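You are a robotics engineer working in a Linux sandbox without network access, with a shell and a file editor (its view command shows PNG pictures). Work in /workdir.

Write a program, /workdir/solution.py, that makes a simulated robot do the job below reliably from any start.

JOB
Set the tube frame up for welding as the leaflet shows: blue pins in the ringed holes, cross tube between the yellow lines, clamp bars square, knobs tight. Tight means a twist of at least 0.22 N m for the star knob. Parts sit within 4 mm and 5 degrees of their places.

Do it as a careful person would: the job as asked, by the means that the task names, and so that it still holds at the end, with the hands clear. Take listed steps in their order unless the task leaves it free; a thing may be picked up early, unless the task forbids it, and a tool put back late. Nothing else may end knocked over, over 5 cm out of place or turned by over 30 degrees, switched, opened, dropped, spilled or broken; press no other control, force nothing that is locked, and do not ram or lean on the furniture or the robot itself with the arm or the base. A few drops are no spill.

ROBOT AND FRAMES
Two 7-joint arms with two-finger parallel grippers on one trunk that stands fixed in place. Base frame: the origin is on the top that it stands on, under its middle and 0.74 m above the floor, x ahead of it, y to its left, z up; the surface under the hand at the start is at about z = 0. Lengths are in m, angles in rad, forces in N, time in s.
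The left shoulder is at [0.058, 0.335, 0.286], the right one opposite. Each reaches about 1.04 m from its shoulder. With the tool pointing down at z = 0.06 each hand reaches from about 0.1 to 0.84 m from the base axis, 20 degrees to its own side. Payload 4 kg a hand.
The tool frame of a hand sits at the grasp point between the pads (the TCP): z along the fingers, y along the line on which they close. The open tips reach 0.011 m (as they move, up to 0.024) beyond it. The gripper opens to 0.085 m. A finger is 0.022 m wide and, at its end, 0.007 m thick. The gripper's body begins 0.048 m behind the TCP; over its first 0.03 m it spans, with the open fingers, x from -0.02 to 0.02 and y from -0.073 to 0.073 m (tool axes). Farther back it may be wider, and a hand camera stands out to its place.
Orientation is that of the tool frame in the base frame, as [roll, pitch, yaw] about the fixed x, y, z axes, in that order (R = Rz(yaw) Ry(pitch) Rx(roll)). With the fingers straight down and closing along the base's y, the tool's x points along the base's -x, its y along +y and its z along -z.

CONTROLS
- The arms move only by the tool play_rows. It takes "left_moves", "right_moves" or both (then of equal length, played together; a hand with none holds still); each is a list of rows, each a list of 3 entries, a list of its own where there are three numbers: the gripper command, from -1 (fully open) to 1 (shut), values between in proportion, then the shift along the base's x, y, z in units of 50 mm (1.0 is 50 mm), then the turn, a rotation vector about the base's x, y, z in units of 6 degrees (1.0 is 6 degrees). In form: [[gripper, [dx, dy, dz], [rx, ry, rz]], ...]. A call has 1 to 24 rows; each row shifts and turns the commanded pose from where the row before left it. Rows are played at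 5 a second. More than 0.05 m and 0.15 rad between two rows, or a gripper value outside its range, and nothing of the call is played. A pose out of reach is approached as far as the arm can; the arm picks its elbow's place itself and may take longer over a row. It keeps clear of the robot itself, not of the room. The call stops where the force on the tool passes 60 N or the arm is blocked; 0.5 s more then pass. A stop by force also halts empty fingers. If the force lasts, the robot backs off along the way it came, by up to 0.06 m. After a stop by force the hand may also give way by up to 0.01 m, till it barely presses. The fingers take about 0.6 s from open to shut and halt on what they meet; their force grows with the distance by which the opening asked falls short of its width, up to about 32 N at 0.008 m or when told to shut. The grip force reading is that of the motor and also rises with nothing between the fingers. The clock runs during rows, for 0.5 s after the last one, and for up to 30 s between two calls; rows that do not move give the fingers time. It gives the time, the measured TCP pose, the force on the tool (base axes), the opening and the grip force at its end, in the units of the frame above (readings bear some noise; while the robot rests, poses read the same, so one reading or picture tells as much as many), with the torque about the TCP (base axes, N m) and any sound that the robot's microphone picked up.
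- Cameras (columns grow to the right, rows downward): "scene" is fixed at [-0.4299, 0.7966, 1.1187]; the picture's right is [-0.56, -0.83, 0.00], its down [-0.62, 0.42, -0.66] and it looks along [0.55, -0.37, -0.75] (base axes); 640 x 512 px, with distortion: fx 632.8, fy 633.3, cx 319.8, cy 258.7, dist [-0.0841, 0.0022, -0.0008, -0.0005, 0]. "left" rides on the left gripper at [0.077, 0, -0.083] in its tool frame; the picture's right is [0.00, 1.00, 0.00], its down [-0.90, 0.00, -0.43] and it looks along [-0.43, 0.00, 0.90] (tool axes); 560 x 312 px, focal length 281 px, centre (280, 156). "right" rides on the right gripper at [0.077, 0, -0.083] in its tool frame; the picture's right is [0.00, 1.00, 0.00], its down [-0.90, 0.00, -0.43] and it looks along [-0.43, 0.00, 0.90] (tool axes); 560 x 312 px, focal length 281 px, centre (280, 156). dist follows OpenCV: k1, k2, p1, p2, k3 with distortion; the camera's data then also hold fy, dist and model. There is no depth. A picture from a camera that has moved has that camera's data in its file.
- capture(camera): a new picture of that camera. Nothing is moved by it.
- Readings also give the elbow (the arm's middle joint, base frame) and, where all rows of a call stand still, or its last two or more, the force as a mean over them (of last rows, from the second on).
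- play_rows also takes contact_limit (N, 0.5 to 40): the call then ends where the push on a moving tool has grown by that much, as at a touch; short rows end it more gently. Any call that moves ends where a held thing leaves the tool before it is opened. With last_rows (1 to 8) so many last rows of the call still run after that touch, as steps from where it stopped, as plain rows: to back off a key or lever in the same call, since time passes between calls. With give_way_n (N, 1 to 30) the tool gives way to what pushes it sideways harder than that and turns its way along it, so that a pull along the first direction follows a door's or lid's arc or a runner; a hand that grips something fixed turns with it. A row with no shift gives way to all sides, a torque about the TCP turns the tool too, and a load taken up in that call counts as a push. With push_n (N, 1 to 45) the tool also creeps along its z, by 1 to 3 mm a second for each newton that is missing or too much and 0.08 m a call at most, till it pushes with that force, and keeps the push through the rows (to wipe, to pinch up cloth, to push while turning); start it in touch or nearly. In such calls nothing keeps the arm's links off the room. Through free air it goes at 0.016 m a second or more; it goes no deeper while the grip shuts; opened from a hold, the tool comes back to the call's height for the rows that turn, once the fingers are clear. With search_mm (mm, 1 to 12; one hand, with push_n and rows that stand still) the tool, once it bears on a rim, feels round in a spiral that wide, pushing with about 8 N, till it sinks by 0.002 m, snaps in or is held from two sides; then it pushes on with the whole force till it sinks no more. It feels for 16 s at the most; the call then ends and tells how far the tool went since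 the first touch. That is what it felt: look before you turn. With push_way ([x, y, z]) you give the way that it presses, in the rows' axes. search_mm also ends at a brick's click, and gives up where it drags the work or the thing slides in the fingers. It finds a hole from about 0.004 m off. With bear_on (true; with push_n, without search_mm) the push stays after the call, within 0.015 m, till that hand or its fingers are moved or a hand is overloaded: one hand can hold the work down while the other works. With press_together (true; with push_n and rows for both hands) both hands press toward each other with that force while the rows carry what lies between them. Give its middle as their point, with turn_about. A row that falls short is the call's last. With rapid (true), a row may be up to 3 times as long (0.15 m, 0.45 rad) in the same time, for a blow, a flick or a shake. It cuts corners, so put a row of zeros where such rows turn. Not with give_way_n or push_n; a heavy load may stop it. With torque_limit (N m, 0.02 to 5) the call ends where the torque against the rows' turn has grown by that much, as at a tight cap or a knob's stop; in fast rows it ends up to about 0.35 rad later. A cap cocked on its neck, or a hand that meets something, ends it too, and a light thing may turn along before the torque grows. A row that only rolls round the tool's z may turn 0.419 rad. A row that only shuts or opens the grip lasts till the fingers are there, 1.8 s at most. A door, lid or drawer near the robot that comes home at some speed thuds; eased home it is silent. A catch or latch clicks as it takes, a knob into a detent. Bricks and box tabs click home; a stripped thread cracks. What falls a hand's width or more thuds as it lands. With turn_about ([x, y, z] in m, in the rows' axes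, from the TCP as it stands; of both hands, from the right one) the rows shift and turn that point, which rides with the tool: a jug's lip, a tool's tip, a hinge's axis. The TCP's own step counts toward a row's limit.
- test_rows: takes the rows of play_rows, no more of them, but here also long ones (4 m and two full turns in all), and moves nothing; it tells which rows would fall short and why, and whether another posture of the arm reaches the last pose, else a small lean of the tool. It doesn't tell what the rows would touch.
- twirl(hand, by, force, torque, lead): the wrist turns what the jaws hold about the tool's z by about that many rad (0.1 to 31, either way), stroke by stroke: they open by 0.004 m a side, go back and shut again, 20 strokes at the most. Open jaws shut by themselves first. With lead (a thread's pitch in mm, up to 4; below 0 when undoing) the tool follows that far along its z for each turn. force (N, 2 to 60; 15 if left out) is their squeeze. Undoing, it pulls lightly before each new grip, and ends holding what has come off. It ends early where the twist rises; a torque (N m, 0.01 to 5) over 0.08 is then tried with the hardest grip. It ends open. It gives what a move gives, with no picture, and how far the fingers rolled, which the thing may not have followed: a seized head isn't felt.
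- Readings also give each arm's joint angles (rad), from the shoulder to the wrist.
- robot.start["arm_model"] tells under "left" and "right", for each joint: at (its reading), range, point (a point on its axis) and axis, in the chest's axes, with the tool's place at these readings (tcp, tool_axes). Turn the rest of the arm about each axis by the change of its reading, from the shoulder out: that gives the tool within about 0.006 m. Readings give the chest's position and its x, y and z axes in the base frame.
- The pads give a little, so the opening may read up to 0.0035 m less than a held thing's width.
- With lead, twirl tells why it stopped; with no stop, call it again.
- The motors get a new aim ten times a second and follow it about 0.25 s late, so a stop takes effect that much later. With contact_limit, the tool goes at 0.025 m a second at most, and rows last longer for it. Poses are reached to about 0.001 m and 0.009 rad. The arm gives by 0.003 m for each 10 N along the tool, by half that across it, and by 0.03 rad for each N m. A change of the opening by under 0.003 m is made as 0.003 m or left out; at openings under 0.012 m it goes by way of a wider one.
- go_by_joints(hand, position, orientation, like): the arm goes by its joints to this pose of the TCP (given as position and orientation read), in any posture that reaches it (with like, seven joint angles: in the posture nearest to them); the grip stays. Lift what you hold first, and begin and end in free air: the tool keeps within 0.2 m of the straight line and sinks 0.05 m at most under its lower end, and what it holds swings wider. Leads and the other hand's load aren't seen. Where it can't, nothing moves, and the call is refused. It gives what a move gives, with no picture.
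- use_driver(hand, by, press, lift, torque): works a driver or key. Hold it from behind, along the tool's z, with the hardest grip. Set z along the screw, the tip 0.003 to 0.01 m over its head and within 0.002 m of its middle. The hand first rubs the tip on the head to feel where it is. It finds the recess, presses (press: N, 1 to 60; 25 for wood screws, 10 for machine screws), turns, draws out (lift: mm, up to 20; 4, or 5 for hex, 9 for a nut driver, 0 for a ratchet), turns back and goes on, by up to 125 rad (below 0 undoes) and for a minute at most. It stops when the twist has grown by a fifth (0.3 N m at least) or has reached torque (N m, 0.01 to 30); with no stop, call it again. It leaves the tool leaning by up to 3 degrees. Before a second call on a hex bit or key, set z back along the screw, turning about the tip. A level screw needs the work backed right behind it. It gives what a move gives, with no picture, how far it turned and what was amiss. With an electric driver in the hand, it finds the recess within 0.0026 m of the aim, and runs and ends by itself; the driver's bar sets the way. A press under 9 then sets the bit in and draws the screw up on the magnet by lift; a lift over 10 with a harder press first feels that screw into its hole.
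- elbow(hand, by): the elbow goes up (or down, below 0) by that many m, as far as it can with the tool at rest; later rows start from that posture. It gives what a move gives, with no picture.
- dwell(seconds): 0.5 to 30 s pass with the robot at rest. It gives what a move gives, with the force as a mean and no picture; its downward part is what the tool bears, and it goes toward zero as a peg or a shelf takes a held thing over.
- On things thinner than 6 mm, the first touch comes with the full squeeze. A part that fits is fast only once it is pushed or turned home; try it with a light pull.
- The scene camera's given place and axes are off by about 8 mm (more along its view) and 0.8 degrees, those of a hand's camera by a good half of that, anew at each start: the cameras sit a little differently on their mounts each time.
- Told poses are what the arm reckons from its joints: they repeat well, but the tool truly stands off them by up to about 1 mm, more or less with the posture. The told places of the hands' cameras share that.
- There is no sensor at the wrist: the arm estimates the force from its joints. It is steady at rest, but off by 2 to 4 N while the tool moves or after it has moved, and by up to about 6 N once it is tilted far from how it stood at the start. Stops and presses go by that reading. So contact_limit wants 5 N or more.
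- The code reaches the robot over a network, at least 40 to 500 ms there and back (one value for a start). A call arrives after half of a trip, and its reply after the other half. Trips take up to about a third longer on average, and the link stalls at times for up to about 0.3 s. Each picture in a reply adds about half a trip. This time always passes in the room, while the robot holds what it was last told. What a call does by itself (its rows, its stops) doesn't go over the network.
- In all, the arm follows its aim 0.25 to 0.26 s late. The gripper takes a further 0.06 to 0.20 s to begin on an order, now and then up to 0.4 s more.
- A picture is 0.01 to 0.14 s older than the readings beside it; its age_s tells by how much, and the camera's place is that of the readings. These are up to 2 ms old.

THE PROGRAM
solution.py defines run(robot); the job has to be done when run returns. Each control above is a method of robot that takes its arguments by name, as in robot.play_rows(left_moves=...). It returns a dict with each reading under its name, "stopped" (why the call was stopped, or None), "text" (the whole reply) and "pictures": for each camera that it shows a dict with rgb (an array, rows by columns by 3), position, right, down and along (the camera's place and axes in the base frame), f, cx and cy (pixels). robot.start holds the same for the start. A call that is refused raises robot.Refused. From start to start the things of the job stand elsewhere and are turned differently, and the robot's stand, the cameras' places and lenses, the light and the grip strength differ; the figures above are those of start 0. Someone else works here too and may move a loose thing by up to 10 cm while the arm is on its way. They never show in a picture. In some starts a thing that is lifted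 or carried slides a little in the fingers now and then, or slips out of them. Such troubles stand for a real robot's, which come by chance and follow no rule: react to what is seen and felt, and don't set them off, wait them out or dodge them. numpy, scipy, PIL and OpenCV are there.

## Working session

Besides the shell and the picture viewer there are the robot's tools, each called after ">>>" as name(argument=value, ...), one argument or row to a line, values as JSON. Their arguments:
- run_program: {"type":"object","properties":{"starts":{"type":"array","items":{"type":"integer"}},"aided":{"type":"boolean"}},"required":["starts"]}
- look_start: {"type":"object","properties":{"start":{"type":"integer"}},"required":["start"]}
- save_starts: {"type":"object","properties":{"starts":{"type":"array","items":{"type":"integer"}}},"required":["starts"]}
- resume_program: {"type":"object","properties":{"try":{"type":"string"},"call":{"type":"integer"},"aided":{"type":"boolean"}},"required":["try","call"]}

Start 0 reads:
t: 0.0
left_position: [0.4167, 0.5701, 0.3425]
left_orientation: [3.141, 0.0, 3.14]
left_force: [0.0, 0.0, 0.0]
left_ft_torque: [0.0, 0.0, 0.0]
left_finger_gap: 0.0852
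left_finger_force: 0.1
left_joint angles: [-0.291, 0.29, 0.424, 1.419, -0.119, 1.459, -2.428]
left_elbow: [0.1759, 0.371, 0.688]
right_position: [0.3691, 0.0727, 0.3749]
right_orientation: [3.141, 0.0, 3.141]
right_force: [0.0, 0.0, 0.0]
right_ft_torque: [0.0, 0.0, 0.0]
right_finger_gap: 0.0852
right_finger_force: 0.1
right_joint angles: [0.922, 0.48, 0.016, 1.011, -0.007, 1.651, 2.232]
right_elbow: [0.1819, -0.1779, 0.659]
chest position: [-0.0, -0.0002, 0.2859]
chest axes: [[1.0, -0.0003, 0.0], [0.0003, 1.0, 0.0], [0.0, 0.0, 1.0]]
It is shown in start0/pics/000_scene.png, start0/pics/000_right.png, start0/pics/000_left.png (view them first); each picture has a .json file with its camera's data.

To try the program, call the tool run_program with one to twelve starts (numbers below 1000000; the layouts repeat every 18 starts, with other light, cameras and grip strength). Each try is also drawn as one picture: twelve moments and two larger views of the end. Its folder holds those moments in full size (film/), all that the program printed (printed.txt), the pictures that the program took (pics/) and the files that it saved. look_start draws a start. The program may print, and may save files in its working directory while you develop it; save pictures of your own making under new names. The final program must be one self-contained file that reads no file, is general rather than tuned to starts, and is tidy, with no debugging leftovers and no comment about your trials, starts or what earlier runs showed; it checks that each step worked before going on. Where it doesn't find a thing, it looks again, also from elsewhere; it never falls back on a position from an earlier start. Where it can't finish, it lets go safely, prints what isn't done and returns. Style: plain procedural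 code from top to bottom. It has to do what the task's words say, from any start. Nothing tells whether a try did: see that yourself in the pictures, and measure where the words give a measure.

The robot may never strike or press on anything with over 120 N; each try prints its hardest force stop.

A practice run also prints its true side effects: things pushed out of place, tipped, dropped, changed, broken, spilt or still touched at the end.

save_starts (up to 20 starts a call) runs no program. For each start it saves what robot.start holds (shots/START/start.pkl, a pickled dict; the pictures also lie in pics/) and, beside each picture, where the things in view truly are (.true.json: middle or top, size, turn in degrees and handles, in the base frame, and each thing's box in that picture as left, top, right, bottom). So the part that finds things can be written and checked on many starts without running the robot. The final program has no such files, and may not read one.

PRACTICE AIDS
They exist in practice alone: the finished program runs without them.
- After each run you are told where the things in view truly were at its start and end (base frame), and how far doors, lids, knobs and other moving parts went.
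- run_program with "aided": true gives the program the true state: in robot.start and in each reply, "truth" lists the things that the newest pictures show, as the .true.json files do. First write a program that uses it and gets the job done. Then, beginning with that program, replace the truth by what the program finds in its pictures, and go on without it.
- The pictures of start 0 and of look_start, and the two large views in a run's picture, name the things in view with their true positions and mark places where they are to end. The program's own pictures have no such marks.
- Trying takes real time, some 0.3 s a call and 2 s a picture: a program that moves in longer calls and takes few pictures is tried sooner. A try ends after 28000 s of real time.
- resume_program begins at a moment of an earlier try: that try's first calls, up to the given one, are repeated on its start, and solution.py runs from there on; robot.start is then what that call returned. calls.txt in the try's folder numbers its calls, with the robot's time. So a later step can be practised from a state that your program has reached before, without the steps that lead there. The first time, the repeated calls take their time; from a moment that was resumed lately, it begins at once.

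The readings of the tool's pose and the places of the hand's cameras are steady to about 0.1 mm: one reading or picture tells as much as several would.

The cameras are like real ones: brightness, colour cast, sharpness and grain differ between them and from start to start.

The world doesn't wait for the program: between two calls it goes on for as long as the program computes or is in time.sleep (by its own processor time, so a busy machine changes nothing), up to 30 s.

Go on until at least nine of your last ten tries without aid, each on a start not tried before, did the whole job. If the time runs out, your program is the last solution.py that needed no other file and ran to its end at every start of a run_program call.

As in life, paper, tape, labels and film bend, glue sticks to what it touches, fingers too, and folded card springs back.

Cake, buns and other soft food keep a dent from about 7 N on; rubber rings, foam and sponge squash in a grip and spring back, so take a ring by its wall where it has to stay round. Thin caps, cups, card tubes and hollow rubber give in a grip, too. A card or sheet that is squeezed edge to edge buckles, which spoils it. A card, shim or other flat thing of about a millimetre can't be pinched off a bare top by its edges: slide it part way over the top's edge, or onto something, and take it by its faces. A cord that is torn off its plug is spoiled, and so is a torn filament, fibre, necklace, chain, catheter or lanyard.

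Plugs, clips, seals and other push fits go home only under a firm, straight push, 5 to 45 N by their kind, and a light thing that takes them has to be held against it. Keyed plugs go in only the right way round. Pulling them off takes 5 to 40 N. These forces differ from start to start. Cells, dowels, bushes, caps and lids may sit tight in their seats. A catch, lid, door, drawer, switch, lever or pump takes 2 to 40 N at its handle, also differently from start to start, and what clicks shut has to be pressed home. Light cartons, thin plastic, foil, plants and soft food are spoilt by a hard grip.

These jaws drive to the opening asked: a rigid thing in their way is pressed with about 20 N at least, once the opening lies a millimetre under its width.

```bash
cd /workdir; ls -laR . | head -50; for f in start0/pics/*.json; do echo $f; cat $f; echo; done; nproc; python3 -c "import cv2, scipy, numpy; print(cv2.__version__, scipy.__version__, numpy.__version__)"
```

```text
.:
total 16
drwxr-xr-x  4 agent agent 4096 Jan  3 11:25 .
drwxr-xr-x 22 root  root  4096 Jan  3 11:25 ..
drwxr-xr-x  2 agent agent 4096 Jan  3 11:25 pics
drwxr-xr-x  3 agent agent 4096 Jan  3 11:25 start0

./pics:
total 8
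drwxr-xr-x 2 agent agent 4096 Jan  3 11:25 .
drwxr-xr-x 4 agent agent 4096 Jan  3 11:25 ..

./start0:
total 12
drwxr-xr-x 3 agent agent 4096 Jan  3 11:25 .
drwxr-xr-x 4 agent agent 4096 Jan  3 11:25 ..
drwxr-xr-x 2 agent agent 4096 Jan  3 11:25 pics

./start0/pics:
total 1016
drwxr-xr-x 2 agent agent   4096 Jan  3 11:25 .
drwxr-xr-x 3 agent agent   4096 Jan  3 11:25 ..
-rw-r--r-- 1 agent agent    193 Jan  1  1970 000_left.json
-rw-r--r-- 1 agent agent 265312 Jan  1  1970 000_left.png
-rw-r--r-- 1 agent agent    196 Jan  1  1970 000_right.json
-rw-r--r-- 1 agent agent 268639 Jan  1  1970 000_right.png
-rw-r--r-- 1 agent agent    280 Jan  1  1970 000_scene.json
-rw-r--r-- 1 agent agent 480762 Jan  1  1970 000_scene.png
start0/pics/000_left.json
{"position": [0.3394, 0.5701, 0.4267], "right": [0.0002, 1.0, 0.0016], "down": [0.9025, -0.0009, 0.4307], "along": [0.4307, 0.0014, -0.9025], "f": 281.0, "cx": 280.0, "cy": 156.0, "age_s": 0.1}
start0/pics/000_right.json
{"position": [0.2922, 0.0718, 0.4581], "right": [-0.0005, 1.0, 0.0022], "down": [0.9025, -0.0005, 0.4307], "along": [0.4307, 0.0022, -0.9025], "f": 281.0, "cx": 280.0, "cy": 156.0, "age_s": 0.109}
start0/pics/000_scene.json
{"position": [-0.4299, 0.7966, 1.1187], "right": [-0.5597, -0.8287, 0.0], "down": [-0.6235, 0.4212, -0.6587], "along": [0.5458, -0.3687, -0.7524], "f": 632.8, "cx": 319.8, "cy": 258.7, "fy": 633.3, "dist": [-0.0841, 0.0022, -0.0008, -0.0005, 0], "model": "radial", "age_s": 0.108}
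2
4.12.0 1.16.1 2.3.5
```

View /workdir/start0/pics/000_scene.png

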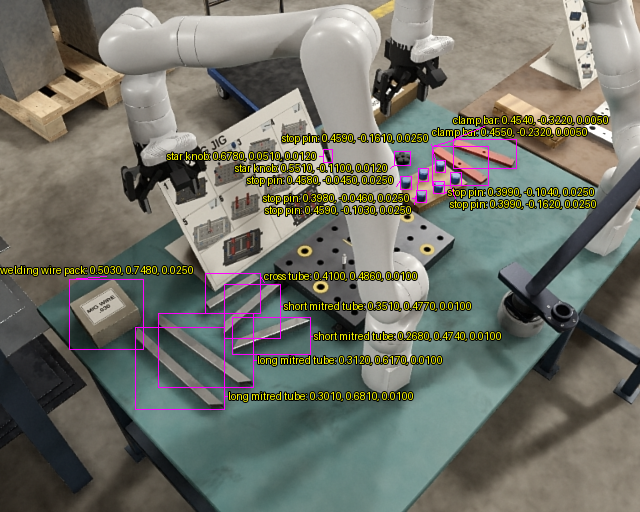

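View /workdir/start0/pics/000_right.png

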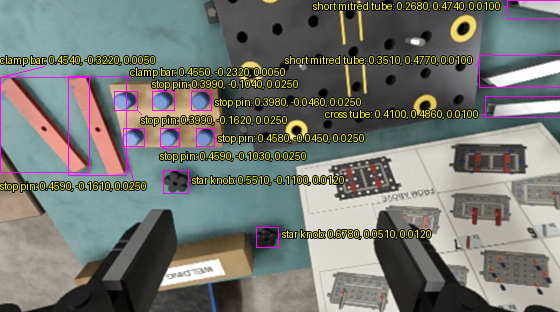

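View /workdir/start0/pics/000_left.png

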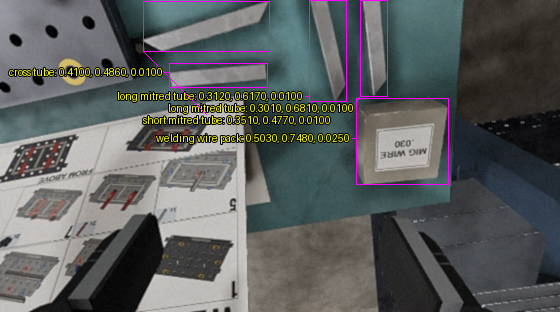

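>>> save_starts(
  starts=[0,1,2,3,4,5,6,7,8,9,10,11,12,13,14,15,16,17],
)

```text
shots/0: start.pkl, pics/000_scene.true.json, pics/000_right.true.json, pics/000_left.true.json
shots/1: start.pkl, pics/000_scene.true.json, pics/000_right.true.json, pics/000_left.true.json
shots/2: start.pkl, pics/000_scene.true.json, pics/000_right.true.json, pics/000_left.true.json
shots/3: start.pkl, pics/000_scene.true.json, pics/000_right.true.json, pics/000_left.true.json
shots/4: start.pkl, pics/000_scene.true.json, pics/000_right.true.json, pics/000_left.true.json
shots/5: start.pkl, pics/000_scene.true.json, pics/000_right.true.json, pics/000_left.true.json
shots/6: start.pkl, pics/000_scene.true.json, pics/000_right.true.json, pics/000_left.true.json
shots/7: start.pkl, pics/000_scene.true.json, pics/000_right.true.json, pics/000_left.true.json
shots/8: start.pkl, pics/000_scene.true.json, pics/000_right.true.json, pics/000_left.true.json
shots/9: start.pkl, pics/000_scene.true.json, pics/000_right.true.json, pics/000_left.true.json
shots/10: start.pkl, pics/000_scene.true.json, pics/000_right.true.json, pics/000_left.true.json
shots/11: start.pkl, pics/000_scene.true.json, pics/000_right.true.json, pics/000_left.true.json
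shots/12: start.pkl, pics/000_scene.true.json, pics/000_right.true.json, pics/000_left.true.json
shots/13: start.pkl, pics/000_scene.true.json, pics/000_right.true.json, pics/000_left.true.json
shots/14: start.pkl, pics/000_scene.true.json, pics/000_right.true.json, pics/000_left.true.json
shots/15: start.pkl, pics/000_scene.true.json, pics/000_right.true.json, pics/000_left.true.json
shots/16: start.pkl, pics/000_scene.true.json, pics/000_right.true.json, pics/000_left.true.json
shots/17: start.pkl, pics/000_scene.true.json, pics/000_right.true.json, pics/000_left.true.json
```

>>> look_start(
  start=1,
)

```text
t: 0.0
left_position: [0.4362, 0.4501, 0.3464]
left_orientation: [-3.141, 0.0, -3.141]
left_force: [0.0, 0.0, 0.0]
left_ft_torque: [0.0, 0.0, 0.0]
left_finger_gap: 0.0851
left_finger_force: 0.0
left_joint angles: [0.431, 0.264, 0.986, 1.531, -0.22, 1.464, -2.58]
left_elbow: [0.168, 0.289, 0.691]
right_position: [0.3709, 0.0593, 0.2505]
right_orientation: [3.142, -0.001, 3.141]
right_force: [0.0, 0.0, 0.0]
right_ft_torque: [0.0, 0.0, 0.0]
right_finger_gap: 0.0851
right_finger_force: 0.1
right_joint angles: [0.92, 0.492, 0.044, 1.391, -0.024, 1.26, 2.267]
right_elbow: [0.1849, -0.175, 0.6571]
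chest position: [0.0, -0.0, 0.2859]
chest axes: [[1.0, -0.0003, 0.0], [0.0003, 1.0, 0.0], [0.0, 0.0, 1.0]]
pictures: runs/002_start1/pics/000_scene.png, runs/002_start1/pics/000_right.png, runs/002_start1/pics/000_left.png
```

```bash
cd /workdir; ls -R shots/0; cat shots/0/pics/000_scene.true.json; echo; python3 -c "
import pickle
d=pickle.load(open('shots/0/start.pkl','rb'))
for k,v in d.items():
    if k=='pictures':
        for c,p in v.items(): print(c,{a:(b if a!='rgb' else b.shape) for a,b in p.items()})
    else: print(k, v)
"
```

```text
shots/0:
pics
start.pkl

shots/0/pics:
000_left.json
000_left.png
000_left.true.json
000_right.json
000_right.png
000_right.true.json
000_scene.json
000_scene.png
000_scene.true.json
{"time_s": 0.0, "things": [{"name": "stop pin", "centre": [0.398, -0.046, 0.025], "size": [0.025, 0.025, 0.038], "yaw": -90.0, "tilt": 0, "foot_top_z": [0.006, 0.044], "box": [416, 190, 426, 202]}, {"name": "stop pin", "centre": [0.399, -0.104, 0.025], "size": [0.025, 0.025, 0.038], "yaw": -90.0, "tilt": 0, "foot_top_z": [0.006, 0.044], "box": [433, 181, 444, 193]}, {"name": "stop pin", "centre": [0.399, -0.162, 0.025], "size": [0.025, 0.025, 0.038], "yaw": -90.0, "tilt": 0, "foot_top_z": [0.006, 0.044], "box": [450, 172, 461, 185]}, {"name": "stop pin", "centre": [0.458, -0.045, 0.025], "size": [0.025, 0.025, 0.038], "yaw": -90.0, "tilt": 0, "foot_top_z": [0.006, 0.044], "box": [400, 176, 411, 189]}, {"name": "stop pin", "centre": [0.459, -0.103, 0.025], "size": [0.025, 0.025, 0.038], "yaw": -90.0, "tilt": 0, "foot_top_z": [0.006, 0.044], "box": [418, 168, 428, 181]}, {"name": "stop pin", "centre": [0.459, -0.161, 0.025], "size": [0.025, 0.025, 0.038], "yaw": -90.0, "tilt": 0, "foot_top_z": [0.006, 0.044], "box": [435, 160, 445, 172]}, {"name": "long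 mitred tube", "centre": [0.312, 0.617, 0.01], "size": [0.273, 0.02, 0.02], "yaw": 18.0, "tilt": 0, "foot_top_z": [0.0, 0.02], "box": [158, 313, 253, 387]}, {"name": "short mitred tube", "centre": [0.268, 0.474, 0.01], "size": [0.173, 0.02, 0.02], "yaw": -99.0, "tilt": 0, "foot_top_z": [0.0, 0.02], "box": [232, 317, 310, 354]}, {"name": "clamp bar", "centre": [0.455, -0.232, 0.005], "size": [0.028, 0.172, 0.01], "yaw": -83.0, "tilt": 0, "foot_top_z": [0.0, 0.01], "box": [432, 146, 488, 185]}, {"name": "long mitred tube", "centre": [0.301, 0.681, 0.01], "size": [0.273, 0.02, 0.02], "yaw": 14.0, "tilt": 0, "foot_top_z": [0.0, 0.02], "box": [135, 327, 224, 409]}, {"name": "short mitred tube", "centre": [0.351, 0.477, 0.01], "size": [0.173, 0.02, 0.02], "yaw": -74.0, "tilt": 0, "foot_top_z": [0.0, 0.02], "box": [224, 284, 280, 338]}, {"name": "clamp bar", "centre": [0.454, -0.322, 0.005], "size": [0.028, 0.172, 0.01], "yaw": -65.0, "tilt": 0, "foot_top_z": [0.0, 0.01], "box": [453, 139, 516, 168]}, {"name": "cross tube", "centre": [0.41, 0.486, 0.01], "size": [0.132, 0.02, 0.02], "yaw": -85.0, "tilt": 0, "foot_top_z": [0.0, 0.02], "box": [205, 273, 260, 313]}, {"name": "star knob", "centre": [0.678, 0.051, 0.012], "size": [0.042, 0.044, 0.024], "yaw": -175.0, "tilt": 0, "foot_top_z": [0.0, 0.024], "box": [323, 149, 332, 162]}, {"name": "star knob", "centre": [0.551, -0.11, 0.012], "size": [0.042, 0.044, 0.024], "yaw": 112.0, "tilt": 0, "foot_top_z": [0.0, 0.024], "box": [394, 151, 410, 165]}, {"name": "welding wire pack", "centre": [0.503, 0.748, 0.025], "size": [0.11, 0.11, 0.05], "yaw": -83.0, "tilt": 0, "foot_top_z": [0.0, 0.05], "box": [69, 279, 143, 349]}]}
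stopped None
text t: 0.0
left_position: [0.4167, 0.5701, 0.3425]
left_orientation: [3.141, 0.0, 3.14]
left_force: [0.0, 0.0, 0.0]
left_ft_torque: [0.0, 0.0, 0.0]
left_finger_gap: 0.0852
left_finger_force: 0.1
left_joint angles: [-0.291, 0.29, 0.424, 1.419, -0.119, 1.459, -2.428]
left_elbow: [0.1759, 0.371, 0.688]
right_position: [0.3691, 0.0727, 0.3749]
right_orientation: [3.141, 0.0, 3.141]
right_force: [0.0, 0.0, 0.0]
right_ft_torque: [0.0, 0.0, 0.0]
right_finger_gap: 0.0852
right_finger_force: 0.1
right_joint angles: [0.922, 0.48, 0.016, 1.011, -0.007, 1.651, 2.232]
right_elbow: [0.1819, -0.1779, 0.659]
chest position: [-0.0, -0.0002, 0.2859]
chest axes: [[1.0, -0.0003, 0.0], [0.0003, 1.0, 0.0], [0.0, 0.0, 1.0]]
t 0.0
left_position [0.4167, 0.5701, 0.3425]
left_orientation [3.141, 0.0, 3.14]
left_force [0.0, 0.0, 0.0]
left_ft_torque [0.0, 0.0, 0.0]
left_finger_gap 0.0852
left_finger_force 0.1
left_joint angles [-0.291, 0.29, 0.424, 1.419, -0.119, 1.459, -2.428]
left_elbow [0.1759, 0.371, 0.688]
right_position [0.3691, 0.0727, 0.3749]
right_orientation [3.141, 0.0, 3.141]
right_force [0.0, 0.0, 0.0]
right_ft_torque [0.0, 0.0, 0.0]
right_finger_gap 0.0852
right_finger_force 0.1
right_joint angles [0.922, 0.48, 0.016, 1.011, -0.007, 1.651, 2.232]
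right_elbow [0.1819, -0.1779, 0.659]
chest position [-0.0, -0.0002, 0.2859]
chest axes [[1.0, -0.0003, 0.0], [0.0003, 1.0, 0.0], [0.0, 0.0, 1.0]]
scene {'position': array([-0.4299,  0.7966,  1.1187]), 'right': array([-0.5597, -0.8287,  0.    ]), 'down': array([-0.6235,  0.4212, -0.6587]), 'along': array([ 0.5458, -0.3687, -0.7524]), 'f': 632.8, 'cx': 319.8, 'cy': 258.7, 'fy': 633.3, 'dist': array([-0.0841,  0.0022, -0.0008, -0.0005,  0.    ]), 'model': 'radial', 'age_s': 0.108, 'rgb': (512, 640, 3)}
right {'position': array([0.2922, 0.0718, 0.4581]), 'right': array([-5.0e-04,  1.0e+00,  2.2e-03]), 'down': array([ 9.025e-01, -5.000e-04,  4.307e-01]), 'along': array([ 0.4307,  0.0022, -0.9025]), 'f': 281.0, 'cx': 280.0, 'cy': 156.0, 'age_s': 0.109, 'rgb': (312, 560, 3)}
left {'position': array([0.3394, 0.5701, 0.4267]), 'right': array([2.0e-04, 1.0e+00, 1.6e-03]), 'down': array([ 9.025e-01, -9.000e-04,  4.307e-01]), 'along': array([ 0.4307,  0.0014, -0.9025]), 'f': 281.0, 'cx': 280.0, 'cy': 156.0, 'age_s': 0.1, 'rgb': (312, 560, 3)}
arm_model {'left': {'at': [-0.2913, 0.29025, 0.42446, 1.4186, -0.11886, 1.45822, -2.42705], 'range': [[-3.05433, 3.05433], [-2.19911, 2.19911], [-3.05433, 3.05433], [0.03491, 2.53073], [-3.05433, 3.05433], [-2.04204, 2.04204], [-3.05433, 3.05433]], 'point': [[0.06, 0.33, -0.1283], [0.0585, 0.3351, 0.0], [0.1143, 0.3585, 0.2016], [0.176, 0.371, 0.4025], [0.3367, 0.5017, 0.3783], [0.4164, 0.5704, 0.3663], [0.4165, 0.5703, 0.1989]], 'axis': [[0.0, 0.0, -1.0], [-0.2872, 0.9579, 0.0], [0.2741, 0.0822, 0.9582], [-0.6398, 0.7595, 0.1179], [0.7513, 0.6503, -0.1125], [-0.6545, 0.7561, 0.0], [-0.0001, -0.0001, -1.0]], 'slides': [False, False, False, False, False, False, False], 'tcp': [0.4165, 0.5703, 0.0568], 'tool_axes': [[-1.0, 0.0011, 0.0001], [0.0011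, 1.0, -0.0001], [-0.0001, -0.0001, -1.0]]}, 'right': {'at': [0.92188, 0.48014, 0.01553, 1.0102, -0.00733, 1.65143, 2.2328], 'range': [[-3.05433, 3.05433], [-2.19911, 2.19911], [-3.05433, 3.05433], [0.03491, 2.53073], [-3.05433, 3.05433], [-2.04204, 2.04204], [-3.05433, 3.05433]], 'point': [[0.06, -0.33, -0.1283], [0.0643, -0.3332, 0.0], [0.1281, -0.2597, 0.1866], [0.1818, -0.1783, 0.3732], [0.3045, -0.0105, 0.3899], [0.3693, 0.0728, 0.3984], [0.3691, 0.073, 0.2309]], 'axis': [[0.0, 0.0, 1.0], [-0.7967, 0.6044, 0.0], [-0.2792, -0.3681, -0.8869], [-0.7883, 0.6152, -0.0072], [-0.6128, -0.7861, -0.0804], [-0.7887, 0.6148, 0.0001], [0.0002, 0.0, 1.0]], 'slides': [False, False, False, False, False, False, False], 'tcp': [0.3691, 0.073, 0.0889], 'tool_axes': [[-1.0, 0.0002, 0.0002], [0.0002, 1.0, 0.0], [-0.0002, 0.0, -1.0]]}}
```

View /workdir/runs/002_start1/pics/000_scene.png

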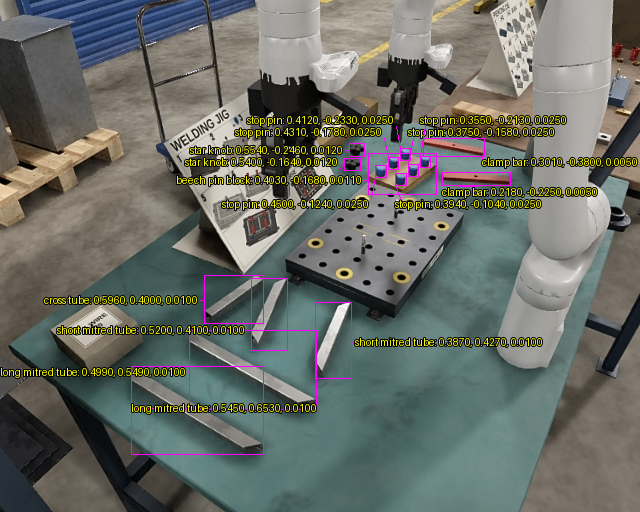

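```bash
cd /workdir; mkdir -p dev view; cat > dev/sheet.py <<'E'
import pickle, numpy as np, cv2, json
for k in range(3):
    ims=[]
    for s in range(6*k,6*k+6):
        d=pickle.load(open(f'shots/{s}/start.pkl','rb'))
        im=d['pictures']['scene']['rgb'][:,:,::-1].copy()
        cv2.putText(im,str(s),(10,30),0,1,(0,255,255),2)
        ims.append(im)
    cv2.imwrite(f'view/sheet{k}.png',np.vstack([np.hstack(ims[:3]),np.hstack(ims[3:])]))
for s in range(18):
    d=pickle.load(open(f'shots/{s}/start.pkl','rb'))
    print(s,d['left_position'],d['right_position'],d['pictures']['scene']['position'], d['chest position'], d['arm_model']['left']['point'][0], d['pictures']['left']['f'])
    th={}
    for c in ['scene','left','right']:
        for t in json.load(open(f'shots/{s}/pics/000_{c}.true.json'))['things']:
            th[(t['name'],tuple(t['centre']))]=t
    for k in sorted(th):
        t=th[k]
        if t['name']!='stop pin': print('    ',t['name'],t['centre'],t['size'],t['yaw'],t['tilt'],{a:b for a,b in t.items() if a not in('name','centre','size','yaw','tilt','box','foot_top_z')})
E
python3 dev/sheet.py
```

```text
0 [0.4167, 0.5701, 0.3425] [0.3691, 0.0727, 0.3749] [-0.4299  0.7966  1.1187] [-0.0, -0.0002, 0.2859] [0.06, 0.33, -0.1283] 281.0
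     clamp bar [0.454, -0.322, 0.005] [0.028, 0.172, 0.01] -65.0 0 {}
     clamp bar [0.455, -0.232, 0.005] [0.028, 0.172, 0.01] -83.0 0 {}
     cross tube [0.41, 0.486, 0.01] [0.132, 0.02, 0.02] -85.0 0 {}
     long mitred tube [0.301, 0.681, 0.01] [0.273, 0.02, 0.02] 14.0 0 {}
     long mitred tube [0.312, 0.617, 0.01] [0.273, 0.02, 0.02] 18.0 0 {}
     short mitred tube [0.268, 0.474, 0.01] [0.173, 0.02, 0.02] -99.0 0 {}
     short mitred tube [0.351, 0.477, 0.01] [0.173, 0.02, 0.02] -74.0 0 {}
     star knob [0.551, -0.11, 0.012] [0.042, 0.044, 0.024] 112.0 0 {}
     star knob [0.678, 0.051, 0.012] [0.042, 0.044, 0.024] -175.0 0 {}
     welding wire pack [0.503, 0.748, 0.025] [0.11, 0.11, 0.05] -83.0 0 {}
1 [0.4362, 0.4501, 0.3464] [0.3709, 0.0593, 0.2505] [0.1783 1.0208 0.7121] [0.0, -0.0, 0.2859] [0.06, 0.33, -0.1283] 281.0
     beech pin block [0.403, -0.168, 0.011] [0.165, 0.105, 0.022] -109.0 0 {}
     clamp bar [0.218, -0.225, 0.005] [0.028, 0.172, 0.01] -76.0 0 {}
     clamp bar [0.301, -0.38, 0.005] [0.028, 0.172, 0.01] -92.0 0 {}
     cross tube [0.596, 0.4, 0.01] [0.132, 0.02, 0.02] -110.0 0 {}
     long mitred tube [0.499, 0.549, 0.01] [0.273, 0.02, 0.02] -12.0 0 {}
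     long mitred tube [0.545, 0.653, 0.01] [0.273, 0.02, 0.02] -11.0 0 {}
     short mitred tube [0.387, 0.427, 0.01] [0.173, 0.02, 0.02] -88.0 0 {}
     short mitred tube [0.52, 0.41, 0.01] [0.173, 0.02, 0.02] -83.0 0 {}
     star knob [0.54, -0.164, 0.012] [0.042, 0.044, 0.024] -94.0 0 {}
     star knob [0.554, -0.246, 0.012] [0.042, 0.044, 0.024] -93.0 0 {}
2 [0.4631, 0.4585, 0.3266] [0.3731, -0.0503, 0.3487] [0.14   0.4107 1.2052] [0.0001, -0.0, 0.2857] [0.06, 0.33, -0.1283] 281.0
     clamp bar [-0.06, -0.107, 0.005] [0.028, 0.172, 0.01] -143.0 0 {}
     clamp bar [0.082, -0.159, 0.005] [0.028, 0.172, 0.01] -146.0 0 {}
     cross tube [0.787, 0.115, 0.01] [0.132, 0.02, 0.02] -165.0 0 {}
     leaflet [0.554, -0.072, 0.133] [0.42, 0.193, 0.265] -149.0 0 {}
     long mitred tube [0.747, 0.398, 0.01] [0.273, 0.02, 0.02] -54.0 0 {}
     long mitred tube [0.896, 0.379, 0.01] [0.273, 0.02, 0.02] -33.0 0 {}
     short mitred tube [0.664, 0.272, 0.01] [0.173, 0.02, 0.02] -149.0 0 {}
     short mitred tube [0.702, 0.216, 0.01] [0.173, 0.02, 0.02] -152.0 0 {}
     star knob [0.205, -0.236, 0.012] [0.042, 0.044, 0.024] -112.0 0 {}
     star knob [0.254, -0.12, 0.012] [0.042, 0.044, 0.024] -143.0 0 {}
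3 [0.3901, 0.4914, 0.3195] [0.3754, 0.0197, 0.356] [-0.0779  0.1072  1.1755] [0.0001, 0.0001, 0.2856] [0.06, 0.33, -0.1283] 281.0
     beech pin block [0.444, -0.112, 0.011] [0.165, 0.105, 0.022] -62.0 0 {}
     clamp bar [0.386, -0.259, 0.005] [0.028, 0.172, 0.01] -82.0 0 {}
     clamp bar [0.522, -0.329, 0.005] [0.028, 0.172, 0.01] -62.0 0 {}
     cross tube [0.43, 0.515, 0.01] [0.132, 0.02, 0.02] -75.0 0 {}
     long mitred tube [0.235, 0.642, 0.01] [0.273, 0.02, 0.02] 26.0 0 {}
     long mitred tube [0.272, 0.735, 0.01] [0.273, 0.02, 0.02] -171.0 0 {}
     short mitred tube [0.329, 0.491, 0.01] [0.173, 0.02, 0.02] -72.0 0 {}
     short mitred tube [0.382, 0.494, 0.01] [0.173, 0.02, 0.02] -81.0 0 {}
     star knob [0.592, -0.18, 0.012] [0.042, 0.044, 0.024] 158.0 0 {}
     star knob [0.598, -0.007, 0.012] [0.042, 0.044, 0.024] -112.0 0 {}
4 [0.4283, 0.334, 0.3232] [0.3754, -0.0199, 0.3451] [0.7285 1.6399 1.0722] [-0.0001, -0.0, 0.2858] [0.06, 0.33, -0.1283] 281.0
     clamp bar [-0.08, -0.172, 0.005] [0.028, 0.172, 0.01] -129.0 0 {}
     clamp bar [0.001, -0.147, 0.005] [0.028, 0.172, 0.01] -154.0 0 {}
     cross tube [0.707, 0.148, 0.01] [0.132, 0.02, 0.02] -146.0 0 {}
     leaflet [0.583, -0.082, 0.133] [0.42, 0.193, 0.265] -148.0 0 {}
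     long mitred tube [0.742, 0.316, 0.01] [0.273, 0.02, 0.02] -56.0 0 {}
     long mitred tube [0.806, 0.387, 0.01] [0.273, 0.02, 0.02] 144.0 0 {}
     short mitred tube [0.631, 0.274, 0.01] [0.173, 0.02, 0.02] -167.0 0 {}
     short mitred tube [0.649, 0.188, 0.01] [0.173, 0.02, 0.02] -139.0 0 {}
     star knob [0.187, -0.28, 0.012] [0.042, 0.044, 0.024] -161.0 0 {}
     star knob [0.344, -0.199, 0.012] [0.042, 0.044, 0.024] -120.0 0 {}
5 [0.4839, 0.3989, 0.2721] [0.3756, -0.0163, 0.3329] [0.2085 0.3753 1.1271] [0.0001, -0.0001, 0.2857] [0.06, 0.33, -0.1283] 281.0
     beech pin block [0.286, -0.192, 0.011] [0.165, 0.105, 0.022] -116.0 0 {}
     clamp bar [0.103, -0.164, 0.005] [0.028, 0.172, 0.01] -107.0 0 {}
     clamp bar [0.117, -0.25, 0.005] [0.028, 0.172, 0.01] -120.0 0 {}
     cross tube [0.641, 0.285, 0.01] [0.132, 0.02, 0.02] -123.0 0 {}
     long mitred tube [0.602, 0.482, 0.01] [0.273, 0.02, 0.02] -29.0 0 {}
     long mitred tube [0.638, 0.54, 0.01] [0.273, 0.02, 0.02] -28.0 0 {}
     short mitred tube [0.512, 0.393, 0.01] [0.173, 0.02, 0.02] -118.0 0 {}
     short mitred tube [0.598, 0.336, 0.01] [0.173, 0.02, 0.02] -111.0 0 {}
     star knob [0.348, -0.311, 0.012] [0.042, 0.044, 0.024] -116.0 0 {}
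     star knob [0.488, -0.183, 0.012] [0.042, 0.044, 0.024] -148.0 0 {}
6 [0.4506, 0.4641, 0.3013] [0.3762, -0.0095, 0.2838] [-0.0283  0.2104  1.205 ] [-0.0002, 0.0001, 0.2858] [0.06, 0.33, -0.1283] 281.0
     clamp bar [-0.117, -0.189, 0.005] [0.028, 0.172, 0.01] -149.0 0 {}
     clamp bar [-0.025, -0.161, 0.005] [0.028, 0.172, 0.01] -120.0 0 {}
     cross tube [0.639, 0.206, 0.01] [0.132, 0.02, 0.02] -148.0 0 {}
     leaflet [0.578, -0.09, 0.133] [0.42, 0.193, 0.265] -137.0 0 {}
     long mitred tube [0.569, 0.463, 0.01] [0.273, 0.02, 0.02] -46.0 0 {}
     long mitred tube [0.72, 0.428, 0.01] [0.273, 0.02, 0.02] -56.0 0 {}
     short mitred tube [0.548, 0.282, 0.01] [0.173, 0.02, 0.02] -158.0 0 {}
     short mitred tube [0.628, 0.265, 0.01] [0.173, 0.02, 0.02] -136.0 0 {}
     star knob [0.191, -0.329, 0.012] [0.042, 0.044, 0.024] -112.0 0 {}
     star knob [0.245, -0.204, 0.012] [0.042, 0.044, 0.024] -103.0 0 {}
7 [0.392, 0.3769, 0.32] [0.3761, 0.0117, 0.3295] [-0.053   0.1688  1.178 ] [0.0, -0.0, 0.286] [0.06, 0.33, -0.1283] 281.0
     clamp bar [-0.074, -0.229, 0.005] [0.028, 0.172, 0.01] -167.0 0 {}
     clamp bar [0.02, -0.189, 0.005] [0.028, 0.172, 0.01] -132.0 0 {}
     cross tube [0.688, 0.202, 0.01] [0.132, 0.02, 0.02] -153.0 0 {}
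     leaflet [0.524, -0.111, 0.133] [0.42, 0.193, 0.265] -133.0 0 {}
     long mitred tube [0.663, 0.402, 0.01] [0.273, 0.02, 0.02] -50.0 0 {}
     long mitred tube [0.749, 0.425, 0.01] [0.273, 0.02, 0.02] -58.0 0 {}
     short mitred tube [0.562, 0.318, 0.01] [0.173, 0.02, 0.02] -165.0 0 {}
     short mitred tube [0.607, 0.232, 0.01] [0.173, 0.02, 0.02] -149.0 0 {}
     star knob [0.196, -0.313, 0.012] [0.042, 0.044, 0.024] -149.0 0 {}
     star knob [0.298, -0.262, 0.012] [0.042, 0.044, 0.024] -132.0 0 {}
8 [0.4267, 0.4596, 0.2781] [0.3763, 0.0004, 0.3329] [-0.0544  0.4299  1.4762] [-0.0, -0.0001, 0.2858] [0.06, 0.33, -0.1283] 281.0
     clamp bar [-0.053, -0.201, 0.005] [0.028, 0.172, 0.01] -134.0 0 {}
     clamp bar [0.048, -0.173, 0.005] [0.028, 0.172, 0.01] -135.0 0 {}
     cross tube [0.727, 0.232, 0.01] [0.132, 0.02, 0.02] -167.0 0 {}
     leaflet [0.595, -0.057, 0.133] [0.42, 0.193, 0.265] -135.0 0 {}
     long mitred tube [0.666, 0.439, 0.01] [0.273, 0.02, 0.02] -40.0 0 {}
     long mitred tube [0.751, 0.445, 0.01] [0.273, 0.02, 0.02] -37.0 0 {}
     short mitred tube [0.548, 0.379, 0.01] [0.173, 0.02, 0.02] 65.0 0 {}
     short mitred tube [0.62, 0.309, 0.01] [0.173, 0.02, 0.02] -109.0 0 {}
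     star knob [0.264, -0.16, 0.012] [0.042, 0.044, 0.024] -139.0 0 {}
     star knob [0.403, -0.229, 0.012] [0.042, 0.044, 0.024] -142.0 0 {}
9 [0.4124, 0.4877, 0.3422] [0.3703, 0.0676, 0.3174] [-0.3247 -0.7887  1.5883] [-0.0001, 0.0001, 0.2858] [0.06, 0.33, -0.1283] 281.0
     clamp bar [0.197, -0.216, 0.005] [0.028, 0.172, 0.01] -100.0 0 {}
     clamp bar [0.215, -0.358, 0.005] [0.028, 0.172, 0.01] -127.0 0 {}
     cross tube [0.627, 0.373, 0.01] [0.132, 0.02, 0.02] -67.0 0 {}
     leaflet [0.667, 0.071, 0.133] [0.42, 0.193, 0.265] -94.0 0 {}
     long mitred tube [0.294, 0.62, 0.01] [0.273, 0.02, 0.02] -22.0 0 {}
     long mitred tube [0.458, 0.52, 0.01] [0.273, 0.02, 0.02] -5.0 0 {}
     short mitred tube [0.429, 0.396, 0.01] [0.173, 0.02, 0.02] -85.0 0 {}
     short mitred tube [0.497, 0.379, 0.01] [0.173, 0.02, 0.02] -95.0 0 {}
     star knob [0.486, -0.152, 0.012] [0.042, 0.044, 0.024] -177.0 0 {}
     star knob [0.54, -0.327, 0.012] [0.042, 0.044, 0.024] -157.0 0 {}
10 [0.488, 0.4156, 0.2711] [0.3764, -0.001, 0.3285] [-0.0302  1.2932  0.5296] [-0.0, 0.0, 0.2858] [0.06, 0.33, -0.1283] 281.0
     clamp bar [0.329, -0.407, 0.005] [0.028, 0.172, 0.01] -89.0 0 {}
     clamp bar [0.33, -0.479, 0.005] [0.028, 0.172, 0.01] -104.0 0 {}
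     cross tube [0.634, 0.281, 0.01] [0.132, 0.02, 0.02] -79.0 0 {}
     leaflet [0.656, -0.029, 0.133] [0.42, 0.193, 0.265] -101.0 0 {}
     long mitred tube [0.47, 0.44, 0.01] [0.273, 0.02, 0.02] -11.0 0 {}
     long mitred tube [0.507, 0.511, 0.01] [0.273, 0.02, 0.02] -6.0 0 {}
     short mitred tube [0.391, 0.312, 0.01] [0.173, 0.02, 0.02] -81.0 0 {}
     short mitred tube [0.505, 0.304, 0.01] [0.173, 0.02, 0.02] -102.0 0 {}
     star knob [0.49, -0.385, 0.012] [0.042, 0.044, 0.024] -107.0 0 {}
     star knob [0.524, -0.297, 0.012] [0.042, 0.044, 0.024] -93.0 0 {}
11 [0.3715, 0.5203, 0.3243] [0.3687, 0.0748, 0.2847] [-0.0192  0.7661  0.9325] [0.0, -0.0001, 0.2858] [0.06, 0.33, -0.1283] 281.0
     beech pin block [0.426, -0.125, 0.011] [0.165, 0.105, 0.022] -79.0 0 {}
     clamp bar [0.289, -0.285, 0.005] [0.028, 0.172, 0.01] -95.0 0 {}
     clamp bar [0.468, -0.343, 0.005] [0.028, 0.172, 0.01] -71.0 0 {}
     cross tube [0.455, 0.48, 0.01] [0.132, 0.02, 0.02] -85.0 0 {}
     long mitred tube [0.263, 0.636, 0.01] [0.273, 0.02, 0.02] -169.0 0 {}
     long mitred tube [0.439, 0.596, 0.01] [0.273, 0.02, 0.02] 8.0 0 {}
     short mitred tube [0.309, 0.454, 0.01] [0.173, 0.02, 0.02] 120.0 0 {}
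     short mitred tube [0.401, 0.464, 0.01] [0.173, 0.02, 0.02] -92.0 0 {}
     star knob [0.578, -0.072, 0.012] [0.042, 0.044, 0.024] -82.0 0 {}
     star knob [0.608, -0.155, 0.012] [0.042, 0.044, 0.024] -111.0 0 {}
12 [0.3938, 0.5983, 0.3147] [0.3722, 0.0557, 0.2975] [-0.1782  1.221   0.8962] [-0.0, -0.0001, 0.2859] [0.06, 0.33, -0.1283] 281.0
     beech pin block [0.426, -0.121, 0.011] [0.165, 0.105, 0.022] -116.0 0 {}
     clamp bar [0.256, -0.235, 0.005] [0.028, 0.172, 0.01] -107.0 0 {}
     clamp bar [0.339, -0.323, 0.005] [0.028, 0.172, 0.01] -101.0 0 {}
     cross tube [0.674, 0.465, 0.01] [0.132, 0.02, 0.02] -124.0 0 {}
     long mitred tube [0.518, 0.68, 0.01] [0.273, 0.02, 0.02] 4.0 0 {}
     long mitred tube [0.556, 0.577, 0.01] [0.273, 0.02, 0.02] -10.0 0 {}
     short mitred tube [0.49, 0.461, 0.01] [0.173, 0.02, 0.02] -99.0 0 {}
     short mitred tube [0.547, 0.452, 0.01] [0.173, 0.02, 0.02] -103.0 0 {}
     star knob [0.557, -0.188, 0.012] [0.042, 0.044, 0.024] -77.0 0 {}
     star knob [0.573, -0.112, 0.012] [0.042, 0.044, 0.024] 31.0 0 {}
13 [0.4306, 0.4559, 0.3761] [0.3715, 0.0597, 0.3342] [-0.5055 -0.5177  1.0446] [0.0001, 0.0001, 0.2856] [0.06, 0.33, -0.1283] 281.0
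     beech pin block [0.344, -0.131, 0.011] [0.165, 0.105, 0.022] -112.0 0 {}
     clamp bar [0.251, -0.249, 0.005] [0.028, 0.172, 0.01] -95.0 0 {}
     clamp bar [0.332, -0.366, 0.005] [0.028, 0.172, 0.01] -87.0 0 {}
     cross tube [0.6, 0.416, 0.01] [0.132, 0.02, 0.02] -99.0 0 {}
     long mitred tube [0.462, 0.574, 0.01] [0.273, 0.02, 0.02] -7.0 0 {}
     long mitred tube [0.539, 0.665, 0.01] [0.273, 0.02, 0.02] -38.0 0 {}
     short mitred tube [0.451, 0.43, 0.01] [0.173, 0.02, 0.02] -128.0 0 {}
     short mitred tube [0.543, 0.417, 0.01] [0.173, 0.02, 0.02] -101.0 0 {}
     star knob [0.421, -0.296, 0.012] [0.042, 0.044, 0.024] -127.0 0 {}
     star knob [0.568, -0.171, 0.012] [0.042, 0.044, 0.024] 82.0 0 {}
14 [0.3997, 0.5952, 0.2975] [0.3739, 0.0423, 0.3232] [-0.2706 -1.1268  0.3956] [-0.0001, -0.0002, 0.2859] [0.06, 0.33, -0.1283] 281.0
     clamp bar [0.27, -0.248, 0.005] [0.028, 0.172, 0.01] -65.0 0 {}
     clamp bar [0.344, -0.411, 0.005] [0.028, 0.172, 0.01] -94.0 0 {}
     cross tube [0.494, 0.452, 0.01] [0.132, 0.02, 0.02] -100.0 0 {}
     long mitred tube [0.291, 0.564, 0.01] [0.273, 0.02, 0.02] 4.0 0 {}
     long mitred tube [0.362, 0.662, 0.01] [0.273, 0.02, 0.02] -169.0 0 {}
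     short mitred tube [0.301, 0.447, 0.01] [0.173, 0.02, 0.02] -77.0 0 {}
     short mitred tube [0.38, 0.454, 0.01] [0.173, 0.02, 0.02] -85.0 0 {}
     star knob [0.524, -0.135, 0.012] [0.042, 0.044, 0.024] -83.0 0 {}
     star knob [0.621, -0.159, 0.012] [0.042, 0.044, 0.024] 97.0 0 {}
     welding wire pack [0.581, 0.679, 0.025] [0.11, 0.11, 0.05] -90.0 0 {}
15 [0.3991, 0.4838, 0.3766] [0.3746, 0.0275, 0.2922] [-0.226   1.0642  0.4737] [-0.0001, -0.0, 0.2858] [0.06, 0.33, -0.1283] 281.0
     beech pin block [0.452, -0.096, 0.011] [0.165, 0.105, 0.022] -81.0 0 {}
     clamp bar [0.405, -0.337, 0.005] [0.028, 0.172, 0.01] -84.0 0 {}
     clamp bar [0.453, -0.242, 0.005] [0.028, 0.172, 0.01] -76.0 0 {}
     cross tube [0.431, 0.544, 0.01] [0.132, 0.02, 0.02] -82.0 0 {}
     long mitred tube [0.288, 0.629, 0.01] [0.273, 0.02, 0.02] 15.0 0 {}
     long mitred tube [0.294, 0.731, 0.01] [0.273, 0.02, 0.02] -156.0 0 {}
     short mitred tube [0.295, 0.484, 0.01] [0.173, 0.02, 0.02] -80.0 0 {}
     short mitred tube [0.363, 0.499, 0.01] [0.173, 0.02, 0.02] -61.0 0 {}
     star knob [0.554, -0.1, 0.012] [0.042, 0.044, 0.024] -63.0 0 {}
     star knob [0.616, -0.022, 0.012] [0.042, 0.044, 0.024] -83.0 0 {}
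16 [0.4549, 0.5992, 0.2891] [0.3733, 0.0449, 0.321] [0.0081 0.2131 1.1988] [-0.0001, 0.0001, 0.2858] [0.06, 0.33, -0.1283] 281.0
     clamp bar [0.383, -0.384, 0.005] [0.028, 0.172, 0.01] -81.0 0 {}
     clamp bar [0.485, -0.272, 0.005] [0.028, 0.172, 0.01] -75.0 0 {}
     cross tube [0.525, 0.49, 0.01] [0.132, 0.02, 0.02] -94.0 0 {}
     long mitred tube [0.206, 0.693, 0.01] [0.273, 0.02, 0.02] 179.0 0 {}
     long mitred tube [0.327, 0.583, 0.01] [0.273, 0.02, 0.02] 8.0 0 {}
     short mitred tube [0.307, 0.451, 0.01] [0.173, 0.02, 0.02] -70.0 0 {}
     short mitred tube [0.376, 0.446, 0.01] [0.173, 0.02, 0.02] -85.0 0 {}
     star knob [0.608, -0.094, 0.012] [0.042, 0.044, 0.024] -69.0 0 {}
     star knob [0.63, -0.192, 0.012] [0.042, 0.044, 0.024] -95.0 0 {}
     welding wire pack [0.552, 0.709, 0.025] [0.11, 0.11, 0.05] -86.0 0 {}
17 [0.4124, 0.6293, 0.2816] [0.3736, 0.0444, 0.3572] [-0.0469  0.3148  1.2159] [0.0, -0.0001, 0.2857] [0.06, 0.33, -0.1283] 281.0
     clamp bar [0.285, -0.339, 0.005] [0.028, 0.172, 0.01] -116.0 0 {}
     clamp bar [0.291, -0.265, 0.005] [0.028, 0.172, 0.01] -96.0 0 {}
     cross tube [0.54, 0.395, 0.01] [0.132, 0.02, 0.02] -89.0 0 {}
     long mitred tube [0.316, 0.639, 0.01] [0.273, 0.02, 0.02] 17.0 0 {}
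     long mitred tube [0.465, 0.736, 0.01] [0.273, 0.02, 0.02] 178.0 0 {}
     short mitred tube [0.338, 0.457, 0.01] [0.173, 0.02, 0.02] -62.0 0 {}
     short mitred tube [0.458, 0.46, 0.01] [0.173, 0.02, 0.02] -77.0 0 {}
     star knob [0.517, -0.221, 0.012] [0.042, 0.044, 0.024] -102.0 0 {}
     star knob [0.543, -0.105, 0.012] [0.042, 0.044, 0.024] -78.0 0 {}
     welding wire pack [0.696, 0.651, 0.025] [0.11, 0.11, 0.05] -101.0 0 {}
```

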